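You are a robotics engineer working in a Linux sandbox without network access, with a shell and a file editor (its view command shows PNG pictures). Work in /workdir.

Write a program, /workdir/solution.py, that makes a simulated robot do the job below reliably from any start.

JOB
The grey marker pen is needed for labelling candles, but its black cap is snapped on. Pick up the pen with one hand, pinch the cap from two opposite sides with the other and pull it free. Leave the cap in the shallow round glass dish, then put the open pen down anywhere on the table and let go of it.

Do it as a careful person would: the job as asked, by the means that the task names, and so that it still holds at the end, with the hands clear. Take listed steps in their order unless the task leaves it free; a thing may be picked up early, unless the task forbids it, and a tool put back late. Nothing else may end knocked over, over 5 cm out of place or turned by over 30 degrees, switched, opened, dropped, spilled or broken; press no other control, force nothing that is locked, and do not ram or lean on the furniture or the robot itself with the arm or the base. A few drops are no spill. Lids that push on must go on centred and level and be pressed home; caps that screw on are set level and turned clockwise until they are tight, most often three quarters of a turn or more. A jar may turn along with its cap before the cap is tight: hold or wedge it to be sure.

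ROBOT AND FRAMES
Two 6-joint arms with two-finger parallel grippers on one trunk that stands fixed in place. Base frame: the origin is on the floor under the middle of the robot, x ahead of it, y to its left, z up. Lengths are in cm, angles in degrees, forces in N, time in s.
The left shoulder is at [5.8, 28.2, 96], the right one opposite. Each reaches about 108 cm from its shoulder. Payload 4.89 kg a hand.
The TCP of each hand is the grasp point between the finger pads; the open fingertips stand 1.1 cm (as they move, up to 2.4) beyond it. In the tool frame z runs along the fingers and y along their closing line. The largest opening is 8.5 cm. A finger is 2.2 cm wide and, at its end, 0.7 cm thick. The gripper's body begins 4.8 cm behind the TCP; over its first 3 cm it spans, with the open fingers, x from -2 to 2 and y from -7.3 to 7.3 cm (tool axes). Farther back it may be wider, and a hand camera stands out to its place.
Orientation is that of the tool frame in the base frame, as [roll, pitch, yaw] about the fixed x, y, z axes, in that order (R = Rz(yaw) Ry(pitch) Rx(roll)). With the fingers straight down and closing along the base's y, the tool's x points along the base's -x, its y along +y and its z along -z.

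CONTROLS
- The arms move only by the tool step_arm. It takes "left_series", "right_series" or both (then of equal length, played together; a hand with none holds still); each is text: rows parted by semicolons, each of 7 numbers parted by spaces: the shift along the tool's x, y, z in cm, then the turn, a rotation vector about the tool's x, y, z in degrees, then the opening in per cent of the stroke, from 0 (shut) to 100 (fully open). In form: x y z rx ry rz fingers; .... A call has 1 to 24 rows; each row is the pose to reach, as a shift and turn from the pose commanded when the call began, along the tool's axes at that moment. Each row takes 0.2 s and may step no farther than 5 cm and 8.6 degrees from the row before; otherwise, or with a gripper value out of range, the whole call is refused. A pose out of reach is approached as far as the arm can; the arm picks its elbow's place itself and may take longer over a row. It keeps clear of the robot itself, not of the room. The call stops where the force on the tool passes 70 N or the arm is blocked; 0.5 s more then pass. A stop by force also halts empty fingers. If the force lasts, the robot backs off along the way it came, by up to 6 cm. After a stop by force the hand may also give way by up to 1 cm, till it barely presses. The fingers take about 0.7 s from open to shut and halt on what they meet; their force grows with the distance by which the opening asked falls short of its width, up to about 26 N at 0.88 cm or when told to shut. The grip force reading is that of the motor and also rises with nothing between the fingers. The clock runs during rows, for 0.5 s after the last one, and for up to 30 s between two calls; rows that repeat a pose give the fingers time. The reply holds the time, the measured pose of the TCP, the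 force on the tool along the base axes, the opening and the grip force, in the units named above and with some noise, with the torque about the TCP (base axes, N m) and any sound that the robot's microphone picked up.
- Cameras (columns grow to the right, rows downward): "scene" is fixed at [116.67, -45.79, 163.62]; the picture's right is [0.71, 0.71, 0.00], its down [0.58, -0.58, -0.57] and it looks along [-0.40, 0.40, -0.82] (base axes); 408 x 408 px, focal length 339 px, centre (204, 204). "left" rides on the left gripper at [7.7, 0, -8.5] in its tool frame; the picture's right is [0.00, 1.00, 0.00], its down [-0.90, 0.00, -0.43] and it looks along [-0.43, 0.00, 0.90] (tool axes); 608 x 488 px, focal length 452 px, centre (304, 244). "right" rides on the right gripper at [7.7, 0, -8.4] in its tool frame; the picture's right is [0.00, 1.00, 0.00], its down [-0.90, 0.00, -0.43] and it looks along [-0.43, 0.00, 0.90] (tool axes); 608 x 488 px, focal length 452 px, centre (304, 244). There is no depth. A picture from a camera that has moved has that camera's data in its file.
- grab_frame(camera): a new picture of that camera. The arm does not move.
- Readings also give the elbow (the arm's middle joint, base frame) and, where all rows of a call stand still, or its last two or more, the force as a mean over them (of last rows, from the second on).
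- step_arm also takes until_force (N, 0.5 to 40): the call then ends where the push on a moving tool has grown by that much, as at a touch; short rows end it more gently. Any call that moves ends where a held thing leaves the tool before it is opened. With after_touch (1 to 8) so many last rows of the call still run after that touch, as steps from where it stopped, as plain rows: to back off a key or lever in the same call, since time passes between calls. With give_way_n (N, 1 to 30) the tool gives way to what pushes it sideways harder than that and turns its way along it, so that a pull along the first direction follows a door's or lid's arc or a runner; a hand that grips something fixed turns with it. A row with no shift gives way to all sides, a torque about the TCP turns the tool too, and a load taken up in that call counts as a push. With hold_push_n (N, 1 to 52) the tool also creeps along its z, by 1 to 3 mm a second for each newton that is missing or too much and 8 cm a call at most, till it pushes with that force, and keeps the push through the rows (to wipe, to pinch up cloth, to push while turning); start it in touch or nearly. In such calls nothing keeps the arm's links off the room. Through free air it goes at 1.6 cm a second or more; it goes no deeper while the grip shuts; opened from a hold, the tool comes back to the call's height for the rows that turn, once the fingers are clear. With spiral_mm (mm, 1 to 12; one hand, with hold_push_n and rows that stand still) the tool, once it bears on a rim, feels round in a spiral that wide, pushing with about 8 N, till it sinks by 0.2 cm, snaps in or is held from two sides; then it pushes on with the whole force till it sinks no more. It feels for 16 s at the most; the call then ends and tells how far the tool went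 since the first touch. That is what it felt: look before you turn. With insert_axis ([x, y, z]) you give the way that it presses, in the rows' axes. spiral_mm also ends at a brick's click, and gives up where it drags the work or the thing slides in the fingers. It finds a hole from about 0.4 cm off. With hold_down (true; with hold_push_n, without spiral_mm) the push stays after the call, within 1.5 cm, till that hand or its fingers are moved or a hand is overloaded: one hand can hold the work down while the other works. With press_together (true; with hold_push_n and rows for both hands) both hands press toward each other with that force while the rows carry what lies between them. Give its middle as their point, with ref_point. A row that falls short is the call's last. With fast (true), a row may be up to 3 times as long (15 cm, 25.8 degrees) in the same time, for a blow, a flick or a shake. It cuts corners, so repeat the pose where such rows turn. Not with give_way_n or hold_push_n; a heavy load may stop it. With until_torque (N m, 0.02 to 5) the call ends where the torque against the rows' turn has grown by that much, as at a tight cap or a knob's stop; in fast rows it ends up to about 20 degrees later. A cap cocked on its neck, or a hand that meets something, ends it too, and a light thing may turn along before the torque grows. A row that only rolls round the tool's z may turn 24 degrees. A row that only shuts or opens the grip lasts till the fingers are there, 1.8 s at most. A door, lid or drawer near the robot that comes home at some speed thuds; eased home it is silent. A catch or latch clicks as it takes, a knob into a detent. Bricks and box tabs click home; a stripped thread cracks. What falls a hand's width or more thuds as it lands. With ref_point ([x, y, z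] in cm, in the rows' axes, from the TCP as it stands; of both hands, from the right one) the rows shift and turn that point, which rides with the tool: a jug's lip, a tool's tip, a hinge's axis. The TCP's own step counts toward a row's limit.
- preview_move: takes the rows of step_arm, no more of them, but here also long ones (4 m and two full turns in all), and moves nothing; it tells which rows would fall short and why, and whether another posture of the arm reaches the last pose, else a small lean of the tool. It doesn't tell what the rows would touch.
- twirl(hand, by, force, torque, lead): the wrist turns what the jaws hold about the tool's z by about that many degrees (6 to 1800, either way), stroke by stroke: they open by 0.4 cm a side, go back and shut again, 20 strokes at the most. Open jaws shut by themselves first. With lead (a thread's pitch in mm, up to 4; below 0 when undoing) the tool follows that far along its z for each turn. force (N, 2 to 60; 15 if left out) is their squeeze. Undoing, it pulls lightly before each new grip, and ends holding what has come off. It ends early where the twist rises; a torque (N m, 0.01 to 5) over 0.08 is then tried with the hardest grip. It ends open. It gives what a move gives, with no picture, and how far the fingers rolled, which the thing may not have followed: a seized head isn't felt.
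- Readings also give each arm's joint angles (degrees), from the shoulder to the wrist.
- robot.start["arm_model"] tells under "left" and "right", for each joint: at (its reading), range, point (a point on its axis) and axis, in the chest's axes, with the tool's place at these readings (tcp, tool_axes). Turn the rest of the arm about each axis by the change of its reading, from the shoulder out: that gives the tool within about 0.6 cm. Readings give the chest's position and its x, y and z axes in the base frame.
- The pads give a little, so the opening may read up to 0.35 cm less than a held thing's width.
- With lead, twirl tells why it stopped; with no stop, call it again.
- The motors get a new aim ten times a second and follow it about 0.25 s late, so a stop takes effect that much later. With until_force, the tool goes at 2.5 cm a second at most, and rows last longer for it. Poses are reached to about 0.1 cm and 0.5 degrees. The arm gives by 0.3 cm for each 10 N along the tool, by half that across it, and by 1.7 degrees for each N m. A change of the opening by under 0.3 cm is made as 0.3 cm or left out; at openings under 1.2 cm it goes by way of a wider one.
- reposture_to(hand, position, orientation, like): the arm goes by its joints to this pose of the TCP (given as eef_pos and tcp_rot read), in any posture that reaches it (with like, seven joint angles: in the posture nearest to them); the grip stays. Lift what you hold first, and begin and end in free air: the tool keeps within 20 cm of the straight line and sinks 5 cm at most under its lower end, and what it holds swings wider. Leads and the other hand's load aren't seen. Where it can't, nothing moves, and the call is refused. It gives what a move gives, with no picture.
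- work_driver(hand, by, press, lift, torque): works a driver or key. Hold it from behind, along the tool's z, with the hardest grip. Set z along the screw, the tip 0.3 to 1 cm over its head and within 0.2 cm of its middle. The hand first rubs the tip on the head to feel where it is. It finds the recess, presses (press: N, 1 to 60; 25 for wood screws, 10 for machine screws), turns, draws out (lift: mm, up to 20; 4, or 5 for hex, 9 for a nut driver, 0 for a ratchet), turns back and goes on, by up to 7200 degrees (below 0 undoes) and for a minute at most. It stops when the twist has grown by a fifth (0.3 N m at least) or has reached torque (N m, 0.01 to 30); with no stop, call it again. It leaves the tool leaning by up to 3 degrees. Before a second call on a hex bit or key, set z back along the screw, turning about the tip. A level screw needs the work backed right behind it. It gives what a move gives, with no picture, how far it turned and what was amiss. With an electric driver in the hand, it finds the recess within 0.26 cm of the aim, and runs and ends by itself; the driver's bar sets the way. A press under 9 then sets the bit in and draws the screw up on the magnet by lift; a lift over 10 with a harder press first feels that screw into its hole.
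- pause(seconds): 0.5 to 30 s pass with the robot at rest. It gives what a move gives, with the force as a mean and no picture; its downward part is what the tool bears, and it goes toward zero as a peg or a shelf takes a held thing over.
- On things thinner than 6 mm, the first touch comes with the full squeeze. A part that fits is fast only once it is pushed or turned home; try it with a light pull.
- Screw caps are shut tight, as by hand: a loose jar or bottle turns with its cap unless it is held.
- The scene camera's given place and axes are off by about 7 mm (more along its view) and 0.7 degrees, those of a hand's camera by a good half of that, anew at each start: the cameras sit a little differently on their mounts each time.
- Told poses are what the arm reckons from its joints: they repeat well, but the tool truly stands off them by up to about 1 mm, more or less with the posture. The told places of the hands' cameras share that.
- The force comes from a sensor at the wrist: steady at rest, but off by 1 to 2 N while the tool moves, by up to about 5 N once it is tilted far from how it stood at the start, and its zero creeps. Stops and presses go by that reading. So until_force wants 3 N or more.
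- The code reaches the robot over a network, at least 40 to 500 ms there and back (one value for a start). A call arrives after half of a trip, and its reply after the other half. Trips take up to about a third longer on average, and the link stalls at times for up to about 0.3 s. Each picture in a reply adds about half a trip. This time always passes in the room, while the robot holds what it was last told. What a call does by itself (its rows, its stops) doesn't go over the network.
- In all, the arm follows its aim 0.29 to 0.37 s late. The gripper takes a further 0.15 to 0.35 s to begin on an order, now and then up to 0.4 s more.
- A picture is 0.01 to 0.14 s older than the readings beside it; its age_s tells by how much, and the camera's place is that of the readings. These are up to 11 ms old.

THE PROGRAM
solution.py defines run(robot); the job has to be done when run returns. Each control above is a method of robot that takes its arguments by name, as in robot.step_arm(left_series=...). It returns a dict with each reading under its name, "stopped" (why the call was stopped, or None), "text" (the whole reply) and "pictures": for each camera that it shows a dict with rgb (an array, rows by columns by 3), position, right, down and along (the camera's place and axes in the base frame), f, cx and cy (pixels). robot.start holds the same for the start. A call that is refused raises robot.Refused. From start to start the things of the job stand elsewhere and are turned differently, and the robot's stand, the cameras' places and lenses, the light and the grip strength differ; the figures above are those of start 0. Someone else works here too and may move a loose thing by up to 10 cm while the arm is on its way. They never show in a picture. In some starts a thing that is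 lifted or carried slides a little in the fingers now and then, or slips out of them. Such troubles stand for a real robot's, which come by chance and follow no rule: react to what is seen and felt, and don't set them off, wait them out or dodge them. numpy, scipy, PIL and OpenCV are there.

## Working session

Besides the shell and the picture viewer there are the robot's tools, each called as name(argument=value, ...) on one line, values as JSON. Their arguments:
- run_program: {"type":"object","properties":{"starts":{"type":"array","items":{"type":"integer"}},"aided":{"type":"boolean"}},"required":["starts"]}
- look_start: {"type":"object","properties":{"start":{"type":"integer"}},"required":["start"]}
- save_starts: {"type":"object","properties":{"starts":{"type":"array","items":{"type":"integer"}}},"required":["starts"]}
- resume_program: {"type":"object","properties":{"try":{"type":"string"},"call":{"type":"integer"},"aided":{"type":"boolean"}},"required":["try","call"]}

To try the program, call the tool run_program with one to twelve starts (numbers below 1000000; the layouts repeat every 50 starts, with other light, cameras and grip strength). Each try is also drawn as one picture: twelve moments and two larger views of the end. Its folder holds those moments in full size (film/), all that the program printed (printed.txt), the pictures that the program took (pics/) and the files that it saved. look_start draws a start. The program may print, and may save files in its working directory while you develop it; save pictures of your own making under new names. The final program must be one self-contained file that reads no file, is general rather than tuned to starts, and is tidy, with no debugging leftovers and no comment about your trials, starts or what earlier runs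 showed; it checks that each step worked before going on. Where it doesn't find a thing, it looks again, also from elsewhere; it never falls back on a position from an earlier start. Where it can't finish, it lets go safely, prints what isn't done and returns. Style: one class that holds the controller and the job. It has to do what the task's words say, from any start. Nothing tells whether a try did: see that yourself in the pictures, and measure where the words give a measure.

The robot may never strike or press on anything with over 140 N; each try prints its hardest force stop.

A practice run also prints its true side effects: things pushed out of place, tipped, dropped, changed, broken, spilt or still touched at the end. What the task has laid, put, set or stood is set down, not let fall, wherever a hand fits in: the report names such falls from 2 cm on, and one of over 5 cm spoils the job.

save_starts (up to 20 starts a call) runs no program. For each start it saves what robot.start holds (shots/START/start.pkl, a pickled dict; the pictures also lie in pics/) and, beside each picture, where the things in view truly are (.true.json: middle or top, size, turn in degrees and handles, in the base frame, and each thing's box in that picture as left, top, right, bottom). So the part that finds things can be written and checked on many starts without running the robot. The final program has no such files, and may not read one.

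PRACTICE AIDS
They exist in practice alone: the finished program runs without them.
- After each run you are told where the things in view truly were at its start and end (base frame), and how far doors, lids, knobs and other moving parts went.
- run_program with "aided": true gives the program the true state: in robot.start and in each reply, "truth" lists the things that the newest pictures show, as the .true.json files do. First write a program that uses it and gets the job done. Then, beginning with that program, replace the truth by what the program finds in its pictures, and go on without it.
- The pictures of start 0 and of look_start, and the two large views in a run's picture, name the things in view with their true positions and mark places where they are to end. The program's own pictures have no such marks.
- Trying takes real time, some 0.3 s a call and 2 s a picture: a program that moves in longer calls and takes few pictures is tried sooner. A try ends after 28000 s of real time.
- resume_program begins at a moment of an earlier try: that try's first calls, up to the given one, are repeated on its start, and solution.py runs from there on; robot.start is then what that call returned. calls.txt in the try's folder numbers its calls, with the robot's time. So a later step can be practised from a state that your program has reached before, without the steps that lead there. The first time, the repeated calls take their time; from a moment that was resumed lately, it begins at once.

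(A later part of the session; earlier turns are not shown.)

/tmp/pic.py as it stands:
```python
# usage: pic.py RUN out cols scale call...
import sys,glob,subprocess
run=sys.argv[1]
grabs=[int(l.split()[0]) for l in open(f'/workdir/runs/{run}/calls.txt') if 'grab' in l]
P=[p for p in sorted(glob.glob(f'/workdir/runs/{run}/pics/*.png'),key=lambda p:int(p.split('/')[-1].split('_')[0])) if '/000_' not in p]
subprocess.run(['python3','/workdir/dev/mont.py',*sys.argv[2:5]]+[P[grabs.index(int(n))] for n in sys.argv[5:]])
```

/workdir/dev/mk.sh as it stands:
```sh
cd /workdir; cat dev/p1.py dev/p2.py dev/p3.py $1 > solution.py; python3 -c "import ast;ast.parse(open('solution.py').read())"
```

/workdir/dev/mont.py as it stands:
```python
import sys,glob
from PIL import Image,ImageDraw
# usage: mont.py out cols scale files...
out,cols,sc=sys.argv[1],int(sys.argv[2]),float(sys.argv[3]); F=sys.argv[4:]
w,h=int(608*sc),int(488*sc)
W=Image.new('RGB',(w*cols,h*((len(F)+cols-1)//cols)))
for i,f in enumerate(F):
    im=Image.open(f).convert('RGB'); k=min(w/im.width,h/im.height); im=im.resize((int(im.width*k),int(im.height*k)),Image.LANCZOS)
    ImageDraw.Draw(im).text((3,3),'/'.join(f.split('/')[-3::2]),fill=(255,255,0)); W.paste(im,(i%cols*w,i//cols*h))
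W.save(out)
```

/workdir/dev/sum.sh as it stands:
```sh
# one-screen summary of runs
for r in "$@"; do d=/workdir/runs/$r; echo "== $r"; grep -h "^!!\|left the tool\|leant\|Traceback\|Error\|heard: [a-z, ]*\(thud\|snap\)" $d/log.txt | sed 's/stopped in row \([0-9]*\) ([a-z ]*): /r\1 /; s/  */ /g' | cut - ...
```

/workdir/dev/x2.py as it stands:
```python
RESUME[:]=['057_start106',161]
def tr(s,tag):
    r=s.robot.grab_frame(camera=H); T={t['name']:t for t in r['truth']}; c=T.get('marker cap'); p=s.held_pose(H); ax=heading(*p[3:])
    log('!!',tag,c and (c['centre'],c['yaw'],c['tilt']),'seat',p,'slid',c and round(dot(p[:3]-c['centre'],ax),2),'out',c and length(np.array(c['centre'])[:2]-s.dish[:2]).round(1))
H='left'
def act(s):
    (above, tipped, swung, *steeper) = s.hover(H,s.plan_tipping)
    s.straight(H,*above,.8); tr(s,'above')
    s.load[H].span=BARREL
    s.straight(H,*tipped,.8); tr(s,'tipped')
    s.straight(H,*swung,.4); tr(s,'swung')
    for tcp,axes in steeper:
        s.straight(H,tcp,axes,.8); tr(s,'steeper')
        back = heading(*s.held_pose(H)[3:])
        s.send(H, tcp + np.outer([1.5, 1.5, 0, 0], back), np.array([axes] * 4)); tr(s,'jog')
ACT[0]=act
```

```bash
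cd /workdir; sh dev/sum.sh $(cd runs; ls -d 064_*); grep -h "   shift" runs/064_*/log.txt | awk '{print $NF}' | tr '\n' ' '
```

```text
== 064_start150
!! slid 2.3 [ -0.16 -0.8 -2.02 -1.78 -11.5 ]
!! end calls 197 t 378 cpu 96
 truth 166 marker cap [116.3 -16.7 77. ] 61.0 90
== 064_start151
!! end calls 196 t 365 cpu 98
 truth 165 marker cap [116.7 -0.1 77. ] 87.0 90
== 064_start155
 >> 113 left r15 the held thing left the tool; the comma [] [96.12, 21.72, 81.3] F [0.1, -0.9, 0.7] w 0.0 8.53
!! Setback: the pen has slipped from the left hand.
!! moved 160 glass dish [114.4 -29.4 76.7] 0.8
 >> 165 left r11 the held thing left the tool; the comma [] [95.17, 16.43, 85.67] F [0.8, -0.5, 0.1] w 0.0 3.25
!! Setback: the open pen has slipped from the left hand.
 >> 190 left r5 the held thing left the tool; the comman [] [90.3, 17.87, 79.93] F [1.2, 0.2, 0.3] w 0.0 3.25
!! Setback: the open pen has slipped from the left hand.
!! end calls 217 t 468 cpu 120
 truth 160 marker cap [113.6 -29.4 77. ] -52.0 90
== 064_start156
!! end calls 195 t 423 cpu 93
 truth 164 marker cap [118.1 0.2 77.6] 28.0 116
== 064_start159
!! end calls 199 t 485 cpu 96
 truth 168 marker cap [117.6 0.9 76.9] 99.0 90
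== 064_start166
!! moved 135 glass dish [109.7 -29.3 76.7] 0.7
!! end calls 154 t 332 cpu 81
 truth 135 marker cap [109.7 -31.2 76.9] 118.0 90
0.58 0.54 0.58 0.61 0.58 0.61 0.47 0.63 0.50 0.64 0.50 0.60 0.67 0.54 0.65 0.64 0.63 0.63 0.50 0.67 0.54 0.69 0.53 0.66 
```

```bash
cd /workdir; sed -n '/tip_cap/,/ lay /p' runs/064_start156/log.txt | cut -c1-160; python3 /tmp/pic.py 064_start156 /tmp/m.png 3 0.85 155 164 166
```

```text
[153 t=321] tip_cap right
  plan tip the cap into the dish [119.5   -1.89   7.02  13.63   5.97  32.63  40.17   1.97   1.14] cost 28.5
      truth 155 marker pen [111.7  -2.3  89.9] 25.0 109
      truth 155 marker cap [117.5  -1.2  87.5] 18.0 121
   stays 1 True 0.23
      truth 164 marker pen [108.3  -3.4  85.4] 14.0 130
      truth 164 marker cap [118.1   0.2  77.6] 28.0 116
      truth 166 marker pen [106.   -3.6  89.4] 14.0 130
   find_part [118.67   0.32  76.73 100.28   0.  ] 0.69  | cap al 0.02 ac 1.05 yaw 162 dip 26
   stays 2 True 0.36
[166 t=348] lay right
```

View /tmp/m.png

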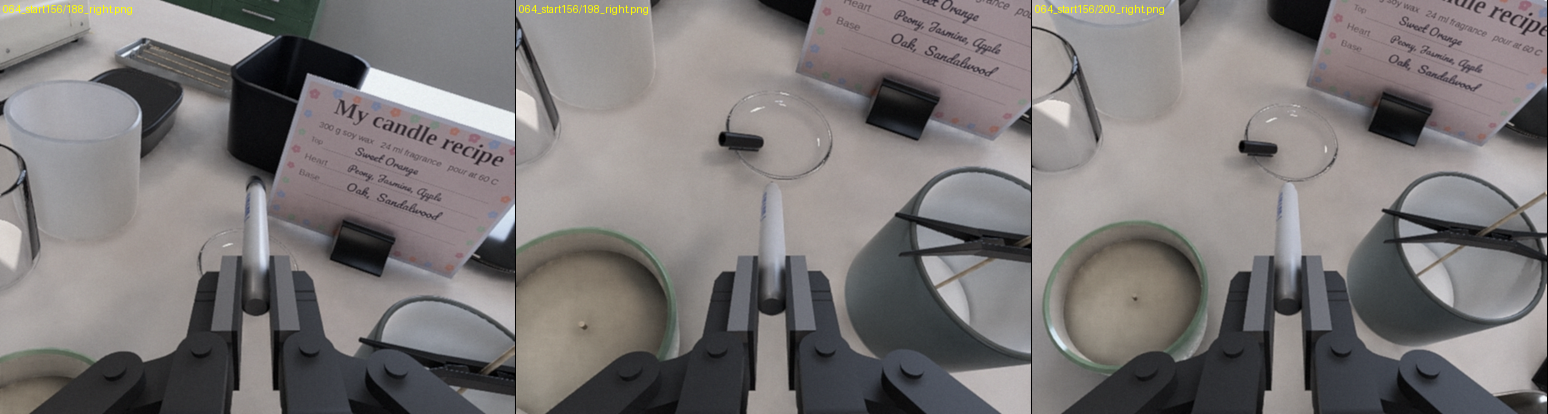

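```bash
cd /workdir; sed -i "s/'057_start106',161/'064_start156',153/; s/^H='left'/H='right'/" dev/x2.py; sh dev/mk.sh "dev/dbg.py dev/x2.py"
```

```text
(no output)
```

resume_program(try="064_start156", call=153, aided=true)

```text
start 156: the program ran to its end; ended at 350 s after 17 calls; force stops 0; side effects: marker is still touched; picture: runs/065_start156/film.png
truly, at the start (base frame, cm): marker pen middle [102.0, 2.2, 85.0], turned 0.0 degrees; glass dish middle [120.5, -2.2, 76.7], turned 165.0 degrees; round scale tare key middle [86.4, -27.7, 77.8], slid to -0.0 (shut 0.0, open 0.1)
truly, at the end (base frame, cm): marker pen middle [111.2, -3.0, 82.9], turned 14.0 degrees; glass dish middle [120.5, -2.2, 76.7], turned 165.0 degrees; candle middle [102.0, 3.0, 80.3], turned -90.0 degrees; wick holder middle [110.6, -14.7, 86.5], turned -78.0 degrees; wick middle [110.5, -14.5, 84.5], turned -90.0 degrees; grey candle jar middle [110.5, -14.5, 81.1], turned -90.0 degrees; tall steel jug middle [95.7, -13.6, 82.1], turned -29.0 degrees; marker cap middle [119.2, -1.0, 78.2], turned 20.0 degrees; small clear jar middle [113.2, 16.2, 80.3], turned -90.0 degrees; white candle jar middle [121.4, 13.5, 81.1], turned -90.0 degrees; laminated recipe card middle [128.6, -11.5, 83.8], turned -90.0 degrees; card stand middle [128.5, -11.7, 77.7], turned -90.0 degrees; round scale middle [92.7, -32.1, 76.9], turned -92.0 degrees; wooden pot middle [111.1, 28.4, 79.0], turned -90.0 degrees; thermometer trigger middle [112.5, -36.7, 77.9], slid to -0.0 (shut 0.0, open 0.5); wick holder middle [124.2, -33.8, 85.6], turned -116.0 degrees
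truly, parts that move: round scale tare key slides from 0 (shut) to 1 (open) mm: -0 at the start, -0 to -0 on the way, -0 at the end; round scale power key slides from 0 (shut) to 1 (open) mm: -0 at the start, -0 to -0 on the way, -0 at the end; thermometer trigger slides from 0 (shut) to 5 (open) mm: -0 at the start, -0 to -0 on the way, -0 at the end
end calls 170 t 349 cpu 6
```

```bash
cd /workdir; grep "^!!\|plan" runs/065_start156/log.txt | cut -c1-200
```

```text
  plan tip the cap into the dish [119.52  -1.88   7.05  13.65   5.98  32.59  39.95   1.96   1.15] cost 28.5
!! above ([117.5, -1.3, 82.8], 16.0, 125) seat [ 117.54   -1.21   83.19 -169.26  -23.88] slid 0.11 out 3.1
!! tipped ([119.2, -1.0, 78.2], 20.0, 180) seat [ 117.62   -1.08   78.86 -168.76  -32.71] slid 1.67 out 1.7
!! swung ([119.2, -1.0, 78.2], 20.0, 180) seat [ 116.31   -3.67   79.91 -178.72  -32.61] slid 3.4 out 1.7
!! steeper ([119.2, -1.0, 78.2], 20.0, 180) seat [ 117.14   -2.24   78.57 -172.97  -36.17] slid 1.99 out 1.7
!! jog ([119.2, -1.0, 78.2], 20.0, 180) seat [ 116.99   -2.21   78.74 -173.13  -36.23] slid 2.2 out 1.7
!! steeper ([119.2, -1.0, 78.2], 20.0, 180) seat [ 116.05   -2.4    78.7  -173.04  -40.14] slid 2.84 out 1.7
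!! jog ([119.2, -1.0, 78.2], 20.0, 180) seat [ 115.93   -2.29   78.92 -173.    -39.82] slid 3.07 out 1.7
!! end calls 170 t 349 cpu 6
```

```bash
cd /workdir; sed -i "s/s.straight(H,\*tipped,.8); tr/s.send(H,tipped[0][None],tipped[1][None],fast=True); tr/" dev/x2.py; grep -n tipped dev/x2.py; sh dev/mk.sh "dev/dbg.py dev/x2.py"
```

```text
7:    (above, tipped, swung, *steeper) = s.hover(H,s.plan_tipping)
10:    s.send(H,tipped[0][None],tipped[1][None],fast=True); tr(s,'tipped')
```

resume_program(try="064_start156", call=153, aided=true)

```text
start 156: the program ran to its end; ended at 349 s after 17 calls; force stops 0; side effects: marker is still touched; picture: runs/066_start156/film.png
truly, at the start (base frame, cm): marker pen middle [102.0, 2.2, 85.0], turned 0.0 degrees; glass dish middle [120.5, -2.2, 76.7], turned 165.0 degrees; round scale tare key middle [86.4, -27.7, 77.8], slid to -0.0 (shut 0.0, open 0.1)
truly, at the end (base frame, cm): marker pen middle [111.3, -3.0, 82.9], turned 14.0 degrees; glass dish middle [120.5, -2.2, 76.7], turned 165.0 degrees; candle middle [102.0, 3.0, 80.3], turned -90.0 degrees; wick holder middle [110.6, -14.7, 86.5], turned -78.0 degrees; wick middle [110.5, -14.5, 84.5], turned -90.0 degrees; grey candle jar middle [110.5, -14.5, 81.1], turned -90.0 degrees; tall steel jug middle [95.7, -13.6, 82.1], turned -29.0 degrees; marker cap middle [118.2, -2.4, 77.3], turned -50.0 degrees; small clear jar middle [113.2, 16.2, 80.3], turned -90.0 degrees; white candle jar middle [121.4, 13.5, 81.1], turned -90.0 degrees; laminated recipe card middle [128.6, -11.5, 83.8], turned -90.0 degrees; card stand middle [128.5, -11.7, 77.7], turned -90.0 degrees; round scale middle [92.7, -32.1, 76.9], turned -92.0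 degrees; wooden pot middle [111.1, 28.4, 79.0], turned -90.0 degrees; thermometer trigger middle [112.5, -36.7, 77.9], slid to -0.0 (shut 0.0, open 0.5); wick holder middle [124.2, -33.8, 85.6], turned -116.0 degrees
truly, parts that move: round scale tare key slides from 0 (shut) to 1 (open) mm: -0 at the start, -0 to -0 on the way, -0 at the end; thermometer trigger slides from 0 (shut) to 5 (open) mm: -0 at the start, -0 to -0 on the way, -0 at the end
end calls 170 t 348 cpu 6
```

```bash
cd /workdir; grep "^!!\|plan\|>>" runs/066_start156/log.txt | cut -c1-200
```

```text
  plan tip the cap into the dish [119.52  -1.88   7.05  13.65   5.98  32.59  39.95   1.96   1.15] cost 28.5
!! above ([117.5, -1.2, 82.9], 16.0, 125) seat [ 117.52   -1.14   83.19 -169.09  -23.77] slid 0.09 out 3.2
!! tipped ([118.3, -1.1, 77.9], 9.0, 131) seat [ 117.62   -1.09   78.94 -168.95  -32.73] slid 1.12 out 2.4
!! swung ([118.2, -2.4, 77.3], -50.0, 106) seat [ 116.33   -3.69   79.85 -178.51  -32.64] slid 2.98 out 2.3
!! steeper ([118.2, -2.4, 77.3], -50.0, 106) seat [ 117.09   -2.28   78.53 -173.43  -36.23] slid 1.6 out 2.3
!! jog ([118.2, -2.4, 77.3], -50.0, 106) seat [ 117.07   -2.2    78.75 -172.93  -36.23] slid 1.74 out 2.3
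!! steeper ([118.2, -2.4, 77.3], -50.0, 106) seat [ 116.     -2.19   78.8  -172.32  -39.82] slid 2.62 out 2.3
!! jog ([118.2, -2.4, 77.3], -50.0, 106) seat [ 115.95   -2.37   78.84 -173.25  -40.16] slid 2.7 out 2.3
!! end calls 170 t 348 cpu 6
```

```bash
cd /workdir; cat dev/mk.sh; cat dev/p1.py; wc -l dev/p*.py
```

```text
cd /workdir; cat dev/p1.py dev/p2.py dev/p3.py $1 > solution.py; python3 -c "import ast;ast.parse(open('solution.py').read())"
"""Uncap the marker pen, leave its cap in the glass dish and lay the open pen on the table.

Lengths are in cm, angles in degrees, places in the base frame.
"""
import contextlib
import itertools
from collections import Counter, namedtuple
from types import SimpleNamespace

import cv2
import numpy as np
from scipy import ndimage
from scipy.optimize import least_squares
from scipy.spatial import cKDTree
from scipy.spatial.transform import Rotation

UP = np.array([0.0, 0.0, 1.0])
OTHER = {"left": "right", "right": "left"}
CHANCE = np.random.default_rng(0)

# The pen and its parts, as stretches of its axis. That runs from the middle of the seated cap to the
# rear end. HUNG is the open pen with its cap hanging loosely on the nib.
CAP, BARREL, PEN, HUNG = (-1.85, 1.85), (-0.45, 12.05), (-1.85, 12.05), (-2.1, 12.05)
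NAMES = {CAP: "the cap", BARREL: "the open pen", PEN: "the pen", HUNG: "the pen"}
PEN_RADIUS = 0.55
NECK = 0.9          # where the nib comes out of the neck
# The dish: the radii of its flat bottom and its rim, and their heights over the table.
DISH_RADII, DISH_HEIGHTS = (2.9, 4.22), (0.3, 1.25)
HEIGHTS = np.arange(0.5, 14, 0.6)   # how high over the table a part of the pen may lie
WICK = 16.5         # any tall vessel is taken to hold a wick this high, for the cameras may miss one

# The arm's links, the joints that move, and the hand camera's place and axes in the tool frame.
UPPER_ARM, FOREARM, WRIST_OFFSET, WRIST, TOOL = 42.5, 39.2, 13.4, 10.0, 24.2
JOINTS = [0, 1, 3, 4, 5, 6]
STROKE = 8.5
CAMERA_AT = np.array([7.68, 0.0, -8.46])
CAMERA_AXES = Rotation.from_euler("zy", [90, -25.49], degrees=True).as_matrix()

# Postures with the hand high over the table: at rest, and two arcs along which the base joint
# sweeps the camera by the given step while the arm alternates between two postures.
REST = np.array([-20.0, 10, 80, 92, 90, 0])
ARCS = ((5.0, (25, 51, 77, 90, 0), (32, 39, 72, 90, 0)), (-3.7, (28, 60, 119, 90, 168), (35, 50, 116, 90, 168)))

# The mapped part of the room, and the size of the map's cells.
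MAP_LOW, MAP_HIGH, CELL = np.array([55.0, -75, 70]), np.array([140.0, 65, 112]), 0.5

# A grip: its spot on the pen's axis, the way along the axis that the fingers slant toward and the camera
# is on, that slant from the upright, how far the fingertips pass the axis, and whether they close along it.
Grip = namedtuple("Grip", "spot inward lean depth endwise", defaults=[False])
TIP_GRIP = Grip(-0.45, 1, 0, 0.9)
MIDDLE_GRIP = Grip(6.6, 1, 0, 0.7)
REAR_GRIP = Grip(10.6, -1, 0, 0.9)
CAP_GRIP = Grip(-0.25, 1, 50, 0.2)      # slanted, so that the hand reaches far forward with the cap
END_GRIP = Grip(10.4, -1, 95, 0)        # from behind, so that the pen lengthens the fingers
# Grips that serve only to move a part away from an awkward place.
CAP_SHIFTS = [Grip(0, inward, 20, 0.7, endwise) for inward in (1, -1) for endwise in (False, True)]
PEN_SHIFTS = [Grip(spot, inward, 20, 0.6) for inward in (1, -1) for spot in (3, 6.6, 10.6)]

BLOCKED = 100.0     # a plan that costs this much would touch something or is out of reach
EASY = 14.0         # one that costs less leaves room to spare
PATIENCE = 120      # how many actions are tried; a survey counts as eight more
OPEN = 3.2          # the opening with which a hand goes round a held pen
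PLAY = 1.3          # how much wider than a lying part it opens
STANDOFF = 6.0      # how far from its goal a hand starts to close in
NEAR, FAR = 11, 32  # how far the fingertips stay from a thing for a close look and for a wide one
PULL = 4.5          # how far the cap is pulled
SURE = 0.62         # the least score at which a lying part counts as found
LIKELY = 0.45       # the score that will do for a part that shows just where it was expected
SAFE_SLOPE = 21.0   # the pen may point down this steeply and keep a loose cap


# ---------------------------------------------------------------------------------------------
# Geometry

def dot(a, b):
    return np.einsum("...k,...k", a, b)


def length(v):
    return np.sqrt(dot(v, v))


def unit(v):
    return v / length(v)[..., None]


def apply(axes, v):
    return (axes @ v[..., None])[..., 0]


def heading(yaw, dip):
    """The direction with this compass angle that points `dip` below the horizon."""
    yaw, dip = np.broadcast_arrays(np.radians(yaw), np.radians(dip))
    return np.stack([np.cos(yaw) * np.cos(dip), np.sin(yaw) * np.cos(dip), -np.sin(dip)], -1)


def yaw_dip(direction):
    x, y, z = np.moveaxis(direction, -1, 0)
    return np.degrees(np.arctan2(y, x)), np.degrees(np.arctan2(-z, np.hypot(x, y)))


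def turned(order, *angles):
    """Rotation matrices from turns about the named axes, each taken in the frame left by the last."""
    angles = np.stack(np.broadcast_arrays(*angles), -1)
    flat = Rotation.from_euler(order, angles.reshape(-1, len(order)), degrees=True).as_matrix()
    return flat.reshape(angles.shape[:-1] + (3, 3))


def lattice(low, high, step):
    return np.stack(np.meshgrid(*[np.arange(a, b, step) for a, b in zip(low, high)], indexing="ij"), -1)


def climb(score, start, spread, rounds=12, count=300):
    """Maximise a vectorised score by the cross-entropy method; gives the best point and its score."""
    best = mean = np.array(start, float)
    scatter = np.diag(np.square(spread))
    for _ in range(rounds):
        trials = CHANCE.multivariate_normal(mean, scatter, count)
        trials[0] = best
        scores = score(trials)
        elite = trials[np.argsort(-scores)[:count // 10]]
        offsets = elite - mean
        best, mean = elite[0], elite.mean(0)
        scatter = 0.85 * offsets.T @ offsets / len(elite) + 0.15 * scatter
    return best, scores.max()


# ---------------------------------------------------------------------------------------------
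# Kinematics and the robot's shape

def forward(arm, q):
    """The TCP, the tool's axes, and the elbow and the three wrist joints at joint angles q."""
    bearing = heading(arm.side * q[..., 0], 0)
    across = np.cross(UP, bearing)
    q = np.radians(q)[..., None]

    def link(angle):
        return bearing * np.sin(angle) + UP * np.cos(angle)

    bend = q[..., 1, :] + q[..., 2, :]
    neck = link(bend - q[..., 3, :] + np.pi / 2)
    elbow = arm.base + UPPER_ARM * link(q[..., 1, :])
    wrist1 = elbow + FOREARM * link(bend)
    wrist2 = wrist1 + arm.side * WRIST_OFFSET * across
    wrist3 = wrist2 + WRIST * neck
    z = np.sin(q[..., 4, :]) * np.cross(across, neck) + arm.side * np.cos(q[..., 4, :]) * across
    x = -np.cos(q[..., 5, :]) * neck - arm.side * np.sin(q[..., 5, :]) * np.cross(z, neck)
    return wrist3 + TOOL * z, np.stack([x, np.cross(z, x), z], -1), (elbow, wrist1, wrist2, wrist3)


def inverse(arm, tcp, axes):
    """The joint angles (elbow up) for a pose, and how much farther the arm could stretch."""
    x, z = axes[..., 0], axes[..., 2]
    wrist3 = tcp - TOOL * z - arm.base
    swing = np.arcsin(np.clip(arm.side * WRIST_OFFSET / length(wrist3[..., :2]), -1, 1))
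    yaw = np.arctan2(wrist3[..., 1], wrist3[..., 0]) - swing
    bearing = heading(np.degrees(yaw), 0)
    across = np.cross(UP, bearing)
    neck = unit(np.cross(z, across))
    out, up = dot(wrist3 - WRIST * neck, bearing), (wrist3 - WRIST * neck)[..., 2]
    span = np.hypot(out, up)
    elbow = np.arccos(np.clip((span ** 2 - UPPER_ARM ** 2 - FOREARM ** 2) / (2 * UPPER_ARM * FOREARM), -1, 1))
    shoulder = np.arctan2(out, up) - np.arctan2(FOREARM * np.sin(elbow), UPPER_ARM + FOREARM * np.cos(elbow))
    pitch = shoulder + elbow + np.pi / 2 - np.arctan2(dot(neck, bearing), neck[..., 2])
    sway = np.arccos(np.clip(arm.side * dot(z, across), -1, 1))
    roll = np.arctan2(-arm.side * dot(x, np.cross(z, neck)), -dot(x, neck))
    q = np.degrees(np.stack([arm.side * yaw, shoulder, elbow, pitch, sway, roll], -1))
    return q, UPPER_ARM + FOREARM - span


def fingertip(width):
    """How far the fingertips stand beyond the TCP at this opening."""
    return np.sqrt(5.7 ** 2 - (width / 2 - 0.55) ** 2) - 3.26


def tool_shape(width, load):
    """Balls that cover a hand and its load: x, y, z in the tool frame, radius, and the room wished."""
    y, z = width / 2, fingertip(width)
    finger = [(x, y + 0.35, z - back, 0.4, 0.5) for x in (-0.7, 0.7) for back in (0.4, 1.4, 2.4)]
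    finger += [(0, y + 0.95, z - 3.0, 1.1, 0.7), (0, y + 1.6, z - 4.8, 1.6, 1.0),
               (0, y / 2 + 1.0, z / 2 - 6.1, 2.1, 1.0), (0, 0.7 * y + 3.7, 1.3 * z - 7.8, 1.5, 1.0),
               (0, 0.15 * y + 5.5, 1.8 * z - 10.6, 1.5, 1.2)]
    body = [(0, 0, -back, 4.2, 1.5) for back in (10, 13.5, 17, 20.5, 23.5, 26.2)]
    body += [(-3.2, 0, -9.7, 2.9, 1.5), (4.8, 0, -11, 2.4, 1.5), (8.3, 1, -9.7, 2.5, 1.5), (8.3, -1, -9.7, 2.5, 1.5)]
    if load:
        first, last = load.span[0] + 0.4, load.span[1] - 0.4
        steps = np.linspace(first, last, 2 + int((last - first) / 1.3))
        body += [(*(load.at + t * load.axis), PEN_RADIUS, 0.8) for t in steps]
    return np.concatenate([finger, np.multiply(finger, [1, -1, 1, 1, 1]), body])


def robot_shape(arm, q, width, load):
    """Balls that cover an arm, its hand and its load: centres, radii and the room wished."""
    tcp, axes, (elbow, wrist1, wrist2, wrist3) = forward(arm, q)
    balls = tool_shape(width, load)
    fore, across = unit(wrist1 - elbow), unit(wrist2 - wrist1)
    links = [(wrist1 - back * fore, 4.1) for back in (13, 17, 21, 25, 29)]
    links += [(wrist1 - back * fore - 0.5 * across, 6.1) for back in (-2.3, 2.1, 6.5)]
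    links += [(wrist1 + out * across, 4.2) for out in (6, 9.5)]
    links += [(wrist2 + t * (wrist3 - wrist2), 4.2) for t in (-0.1, 0.3, 0.65)]
    links += [(elbow + t * (arm.base - elbow) + out * across, radius)
              for t, out, radius in ((0, 1, 7), (0, 14.5, 9.5), (0.25, 14, 7.5), (0.5, 14, 7.5))]
    centres, radii = zip(*links)
    centres = np.concatenate([tcp[..., None, :] + balls[:, :3] @ np.swapaxes(axes, -1, -2), np.stack(centres, -2)], -2)
    return centres, np.r_[balls[:, 3], radii], np.r_[balls[:, 4], [1.5] * len(links)]


def clearance(points, slack, shape):
    """How far the points are from the nearest ball of a shape; `slack` is taken off the squared distances."""
    points, slack, gaps = np.moveaxis(points, -1, 0).astype(np.float32, "C"), np.float32(slack), np.inf
    for centre, radius in zip(np.float32(np.moveaxis(shape[0], (-2, -1), (0, 1))[..., None]), np.float32(shape[1])):
        squares = sum((a - b) ** 2 for a, b in zip(points, centre))
        gaps = np.minimum(gaps, np.sqrt(np.maximum(squares - slack, 0)) - radius)
    return gaps


def girth(grip):
    """The width of what lies between the fingers."""
    return CAP[1] - CAP[0] if grip.endwise else 2 * PEN_RADIUS


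def grip_pose(pen, grip, tilt):
    """The pose for a grip on the pen, the hand tilted about the pen's axis from straight above."""
    axis = heading(pen[..., 3], pen[..., 4])
    yaw, dip = yaw_dip(axis * grip.inward)
    axes = turned("ZY", yaw + 90 * grip.endwise, dip) @ turned("XY", 180 + tilt, grip.lean)
    back = np.asarray(fingertip(girth(grip)) - grip.depth)
    return pen[..., :3] + axis * np.asarray(grip.spot)[..., None] - back[..., None] * axes[..., 2], axes


def carry_pose(load, pen, roll):
    """The pose of the hand that brings its load to this pose; at roll 0 the hand is above it."""
    side = unit(np.cross([0, 0, 1] if load.grip.endwise else [-1, 0, 1], load.axis))
    axes = turned("ZYX", pen[..., 3], pen[..., 4], 180 + roll) @ np.array([load.axis, side, np.cross(load.axis, side)])
    return pen[..., :3] - apply(axes, load.at), axes


def as_load(pen, span, grip, tcp, axes):
    """That part of the pen as the load of a hand at this pose."""
    return SimpleNamespace(at=(pen[:3] - tcp) @ axes, axis=heading(*pen[3:]) @ axes, span=span, grip=grip)


def stretch(pen, span):
    """Points along a part of the pen at this pose (the cap's middle, yaw and dip)."""
    return pen[..., None, :3] + heading(pen[..., 3:4], pen[..., 4:5]) * np.linspace(*span, 15)[:, None]


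def departure(pen, other, span):
    """How far apart two poses of a part are, at its worst point."""
    return length(stretch(pen, span) - stretch(other, span)).max()
   250 dev/p1.py
   249 dev/p1_048.py
   401 dev/p2.py
   359 dev/p2_034.py
   375 dev/p2_041.py
   386 dev/p2_044.py
   390 dev/p2_048.py
   397 dev/p2_063.py
   961 dev/p3.py
   716 dev/p3_019.py
   787 dev/p3_034.py
   848 dev/p3_041.py
   880 dev/p3_044.py
   904 dev/p3_048.py
   936 dev/p3_053.py
   944 dev/p3_063.py
  9783 total
```

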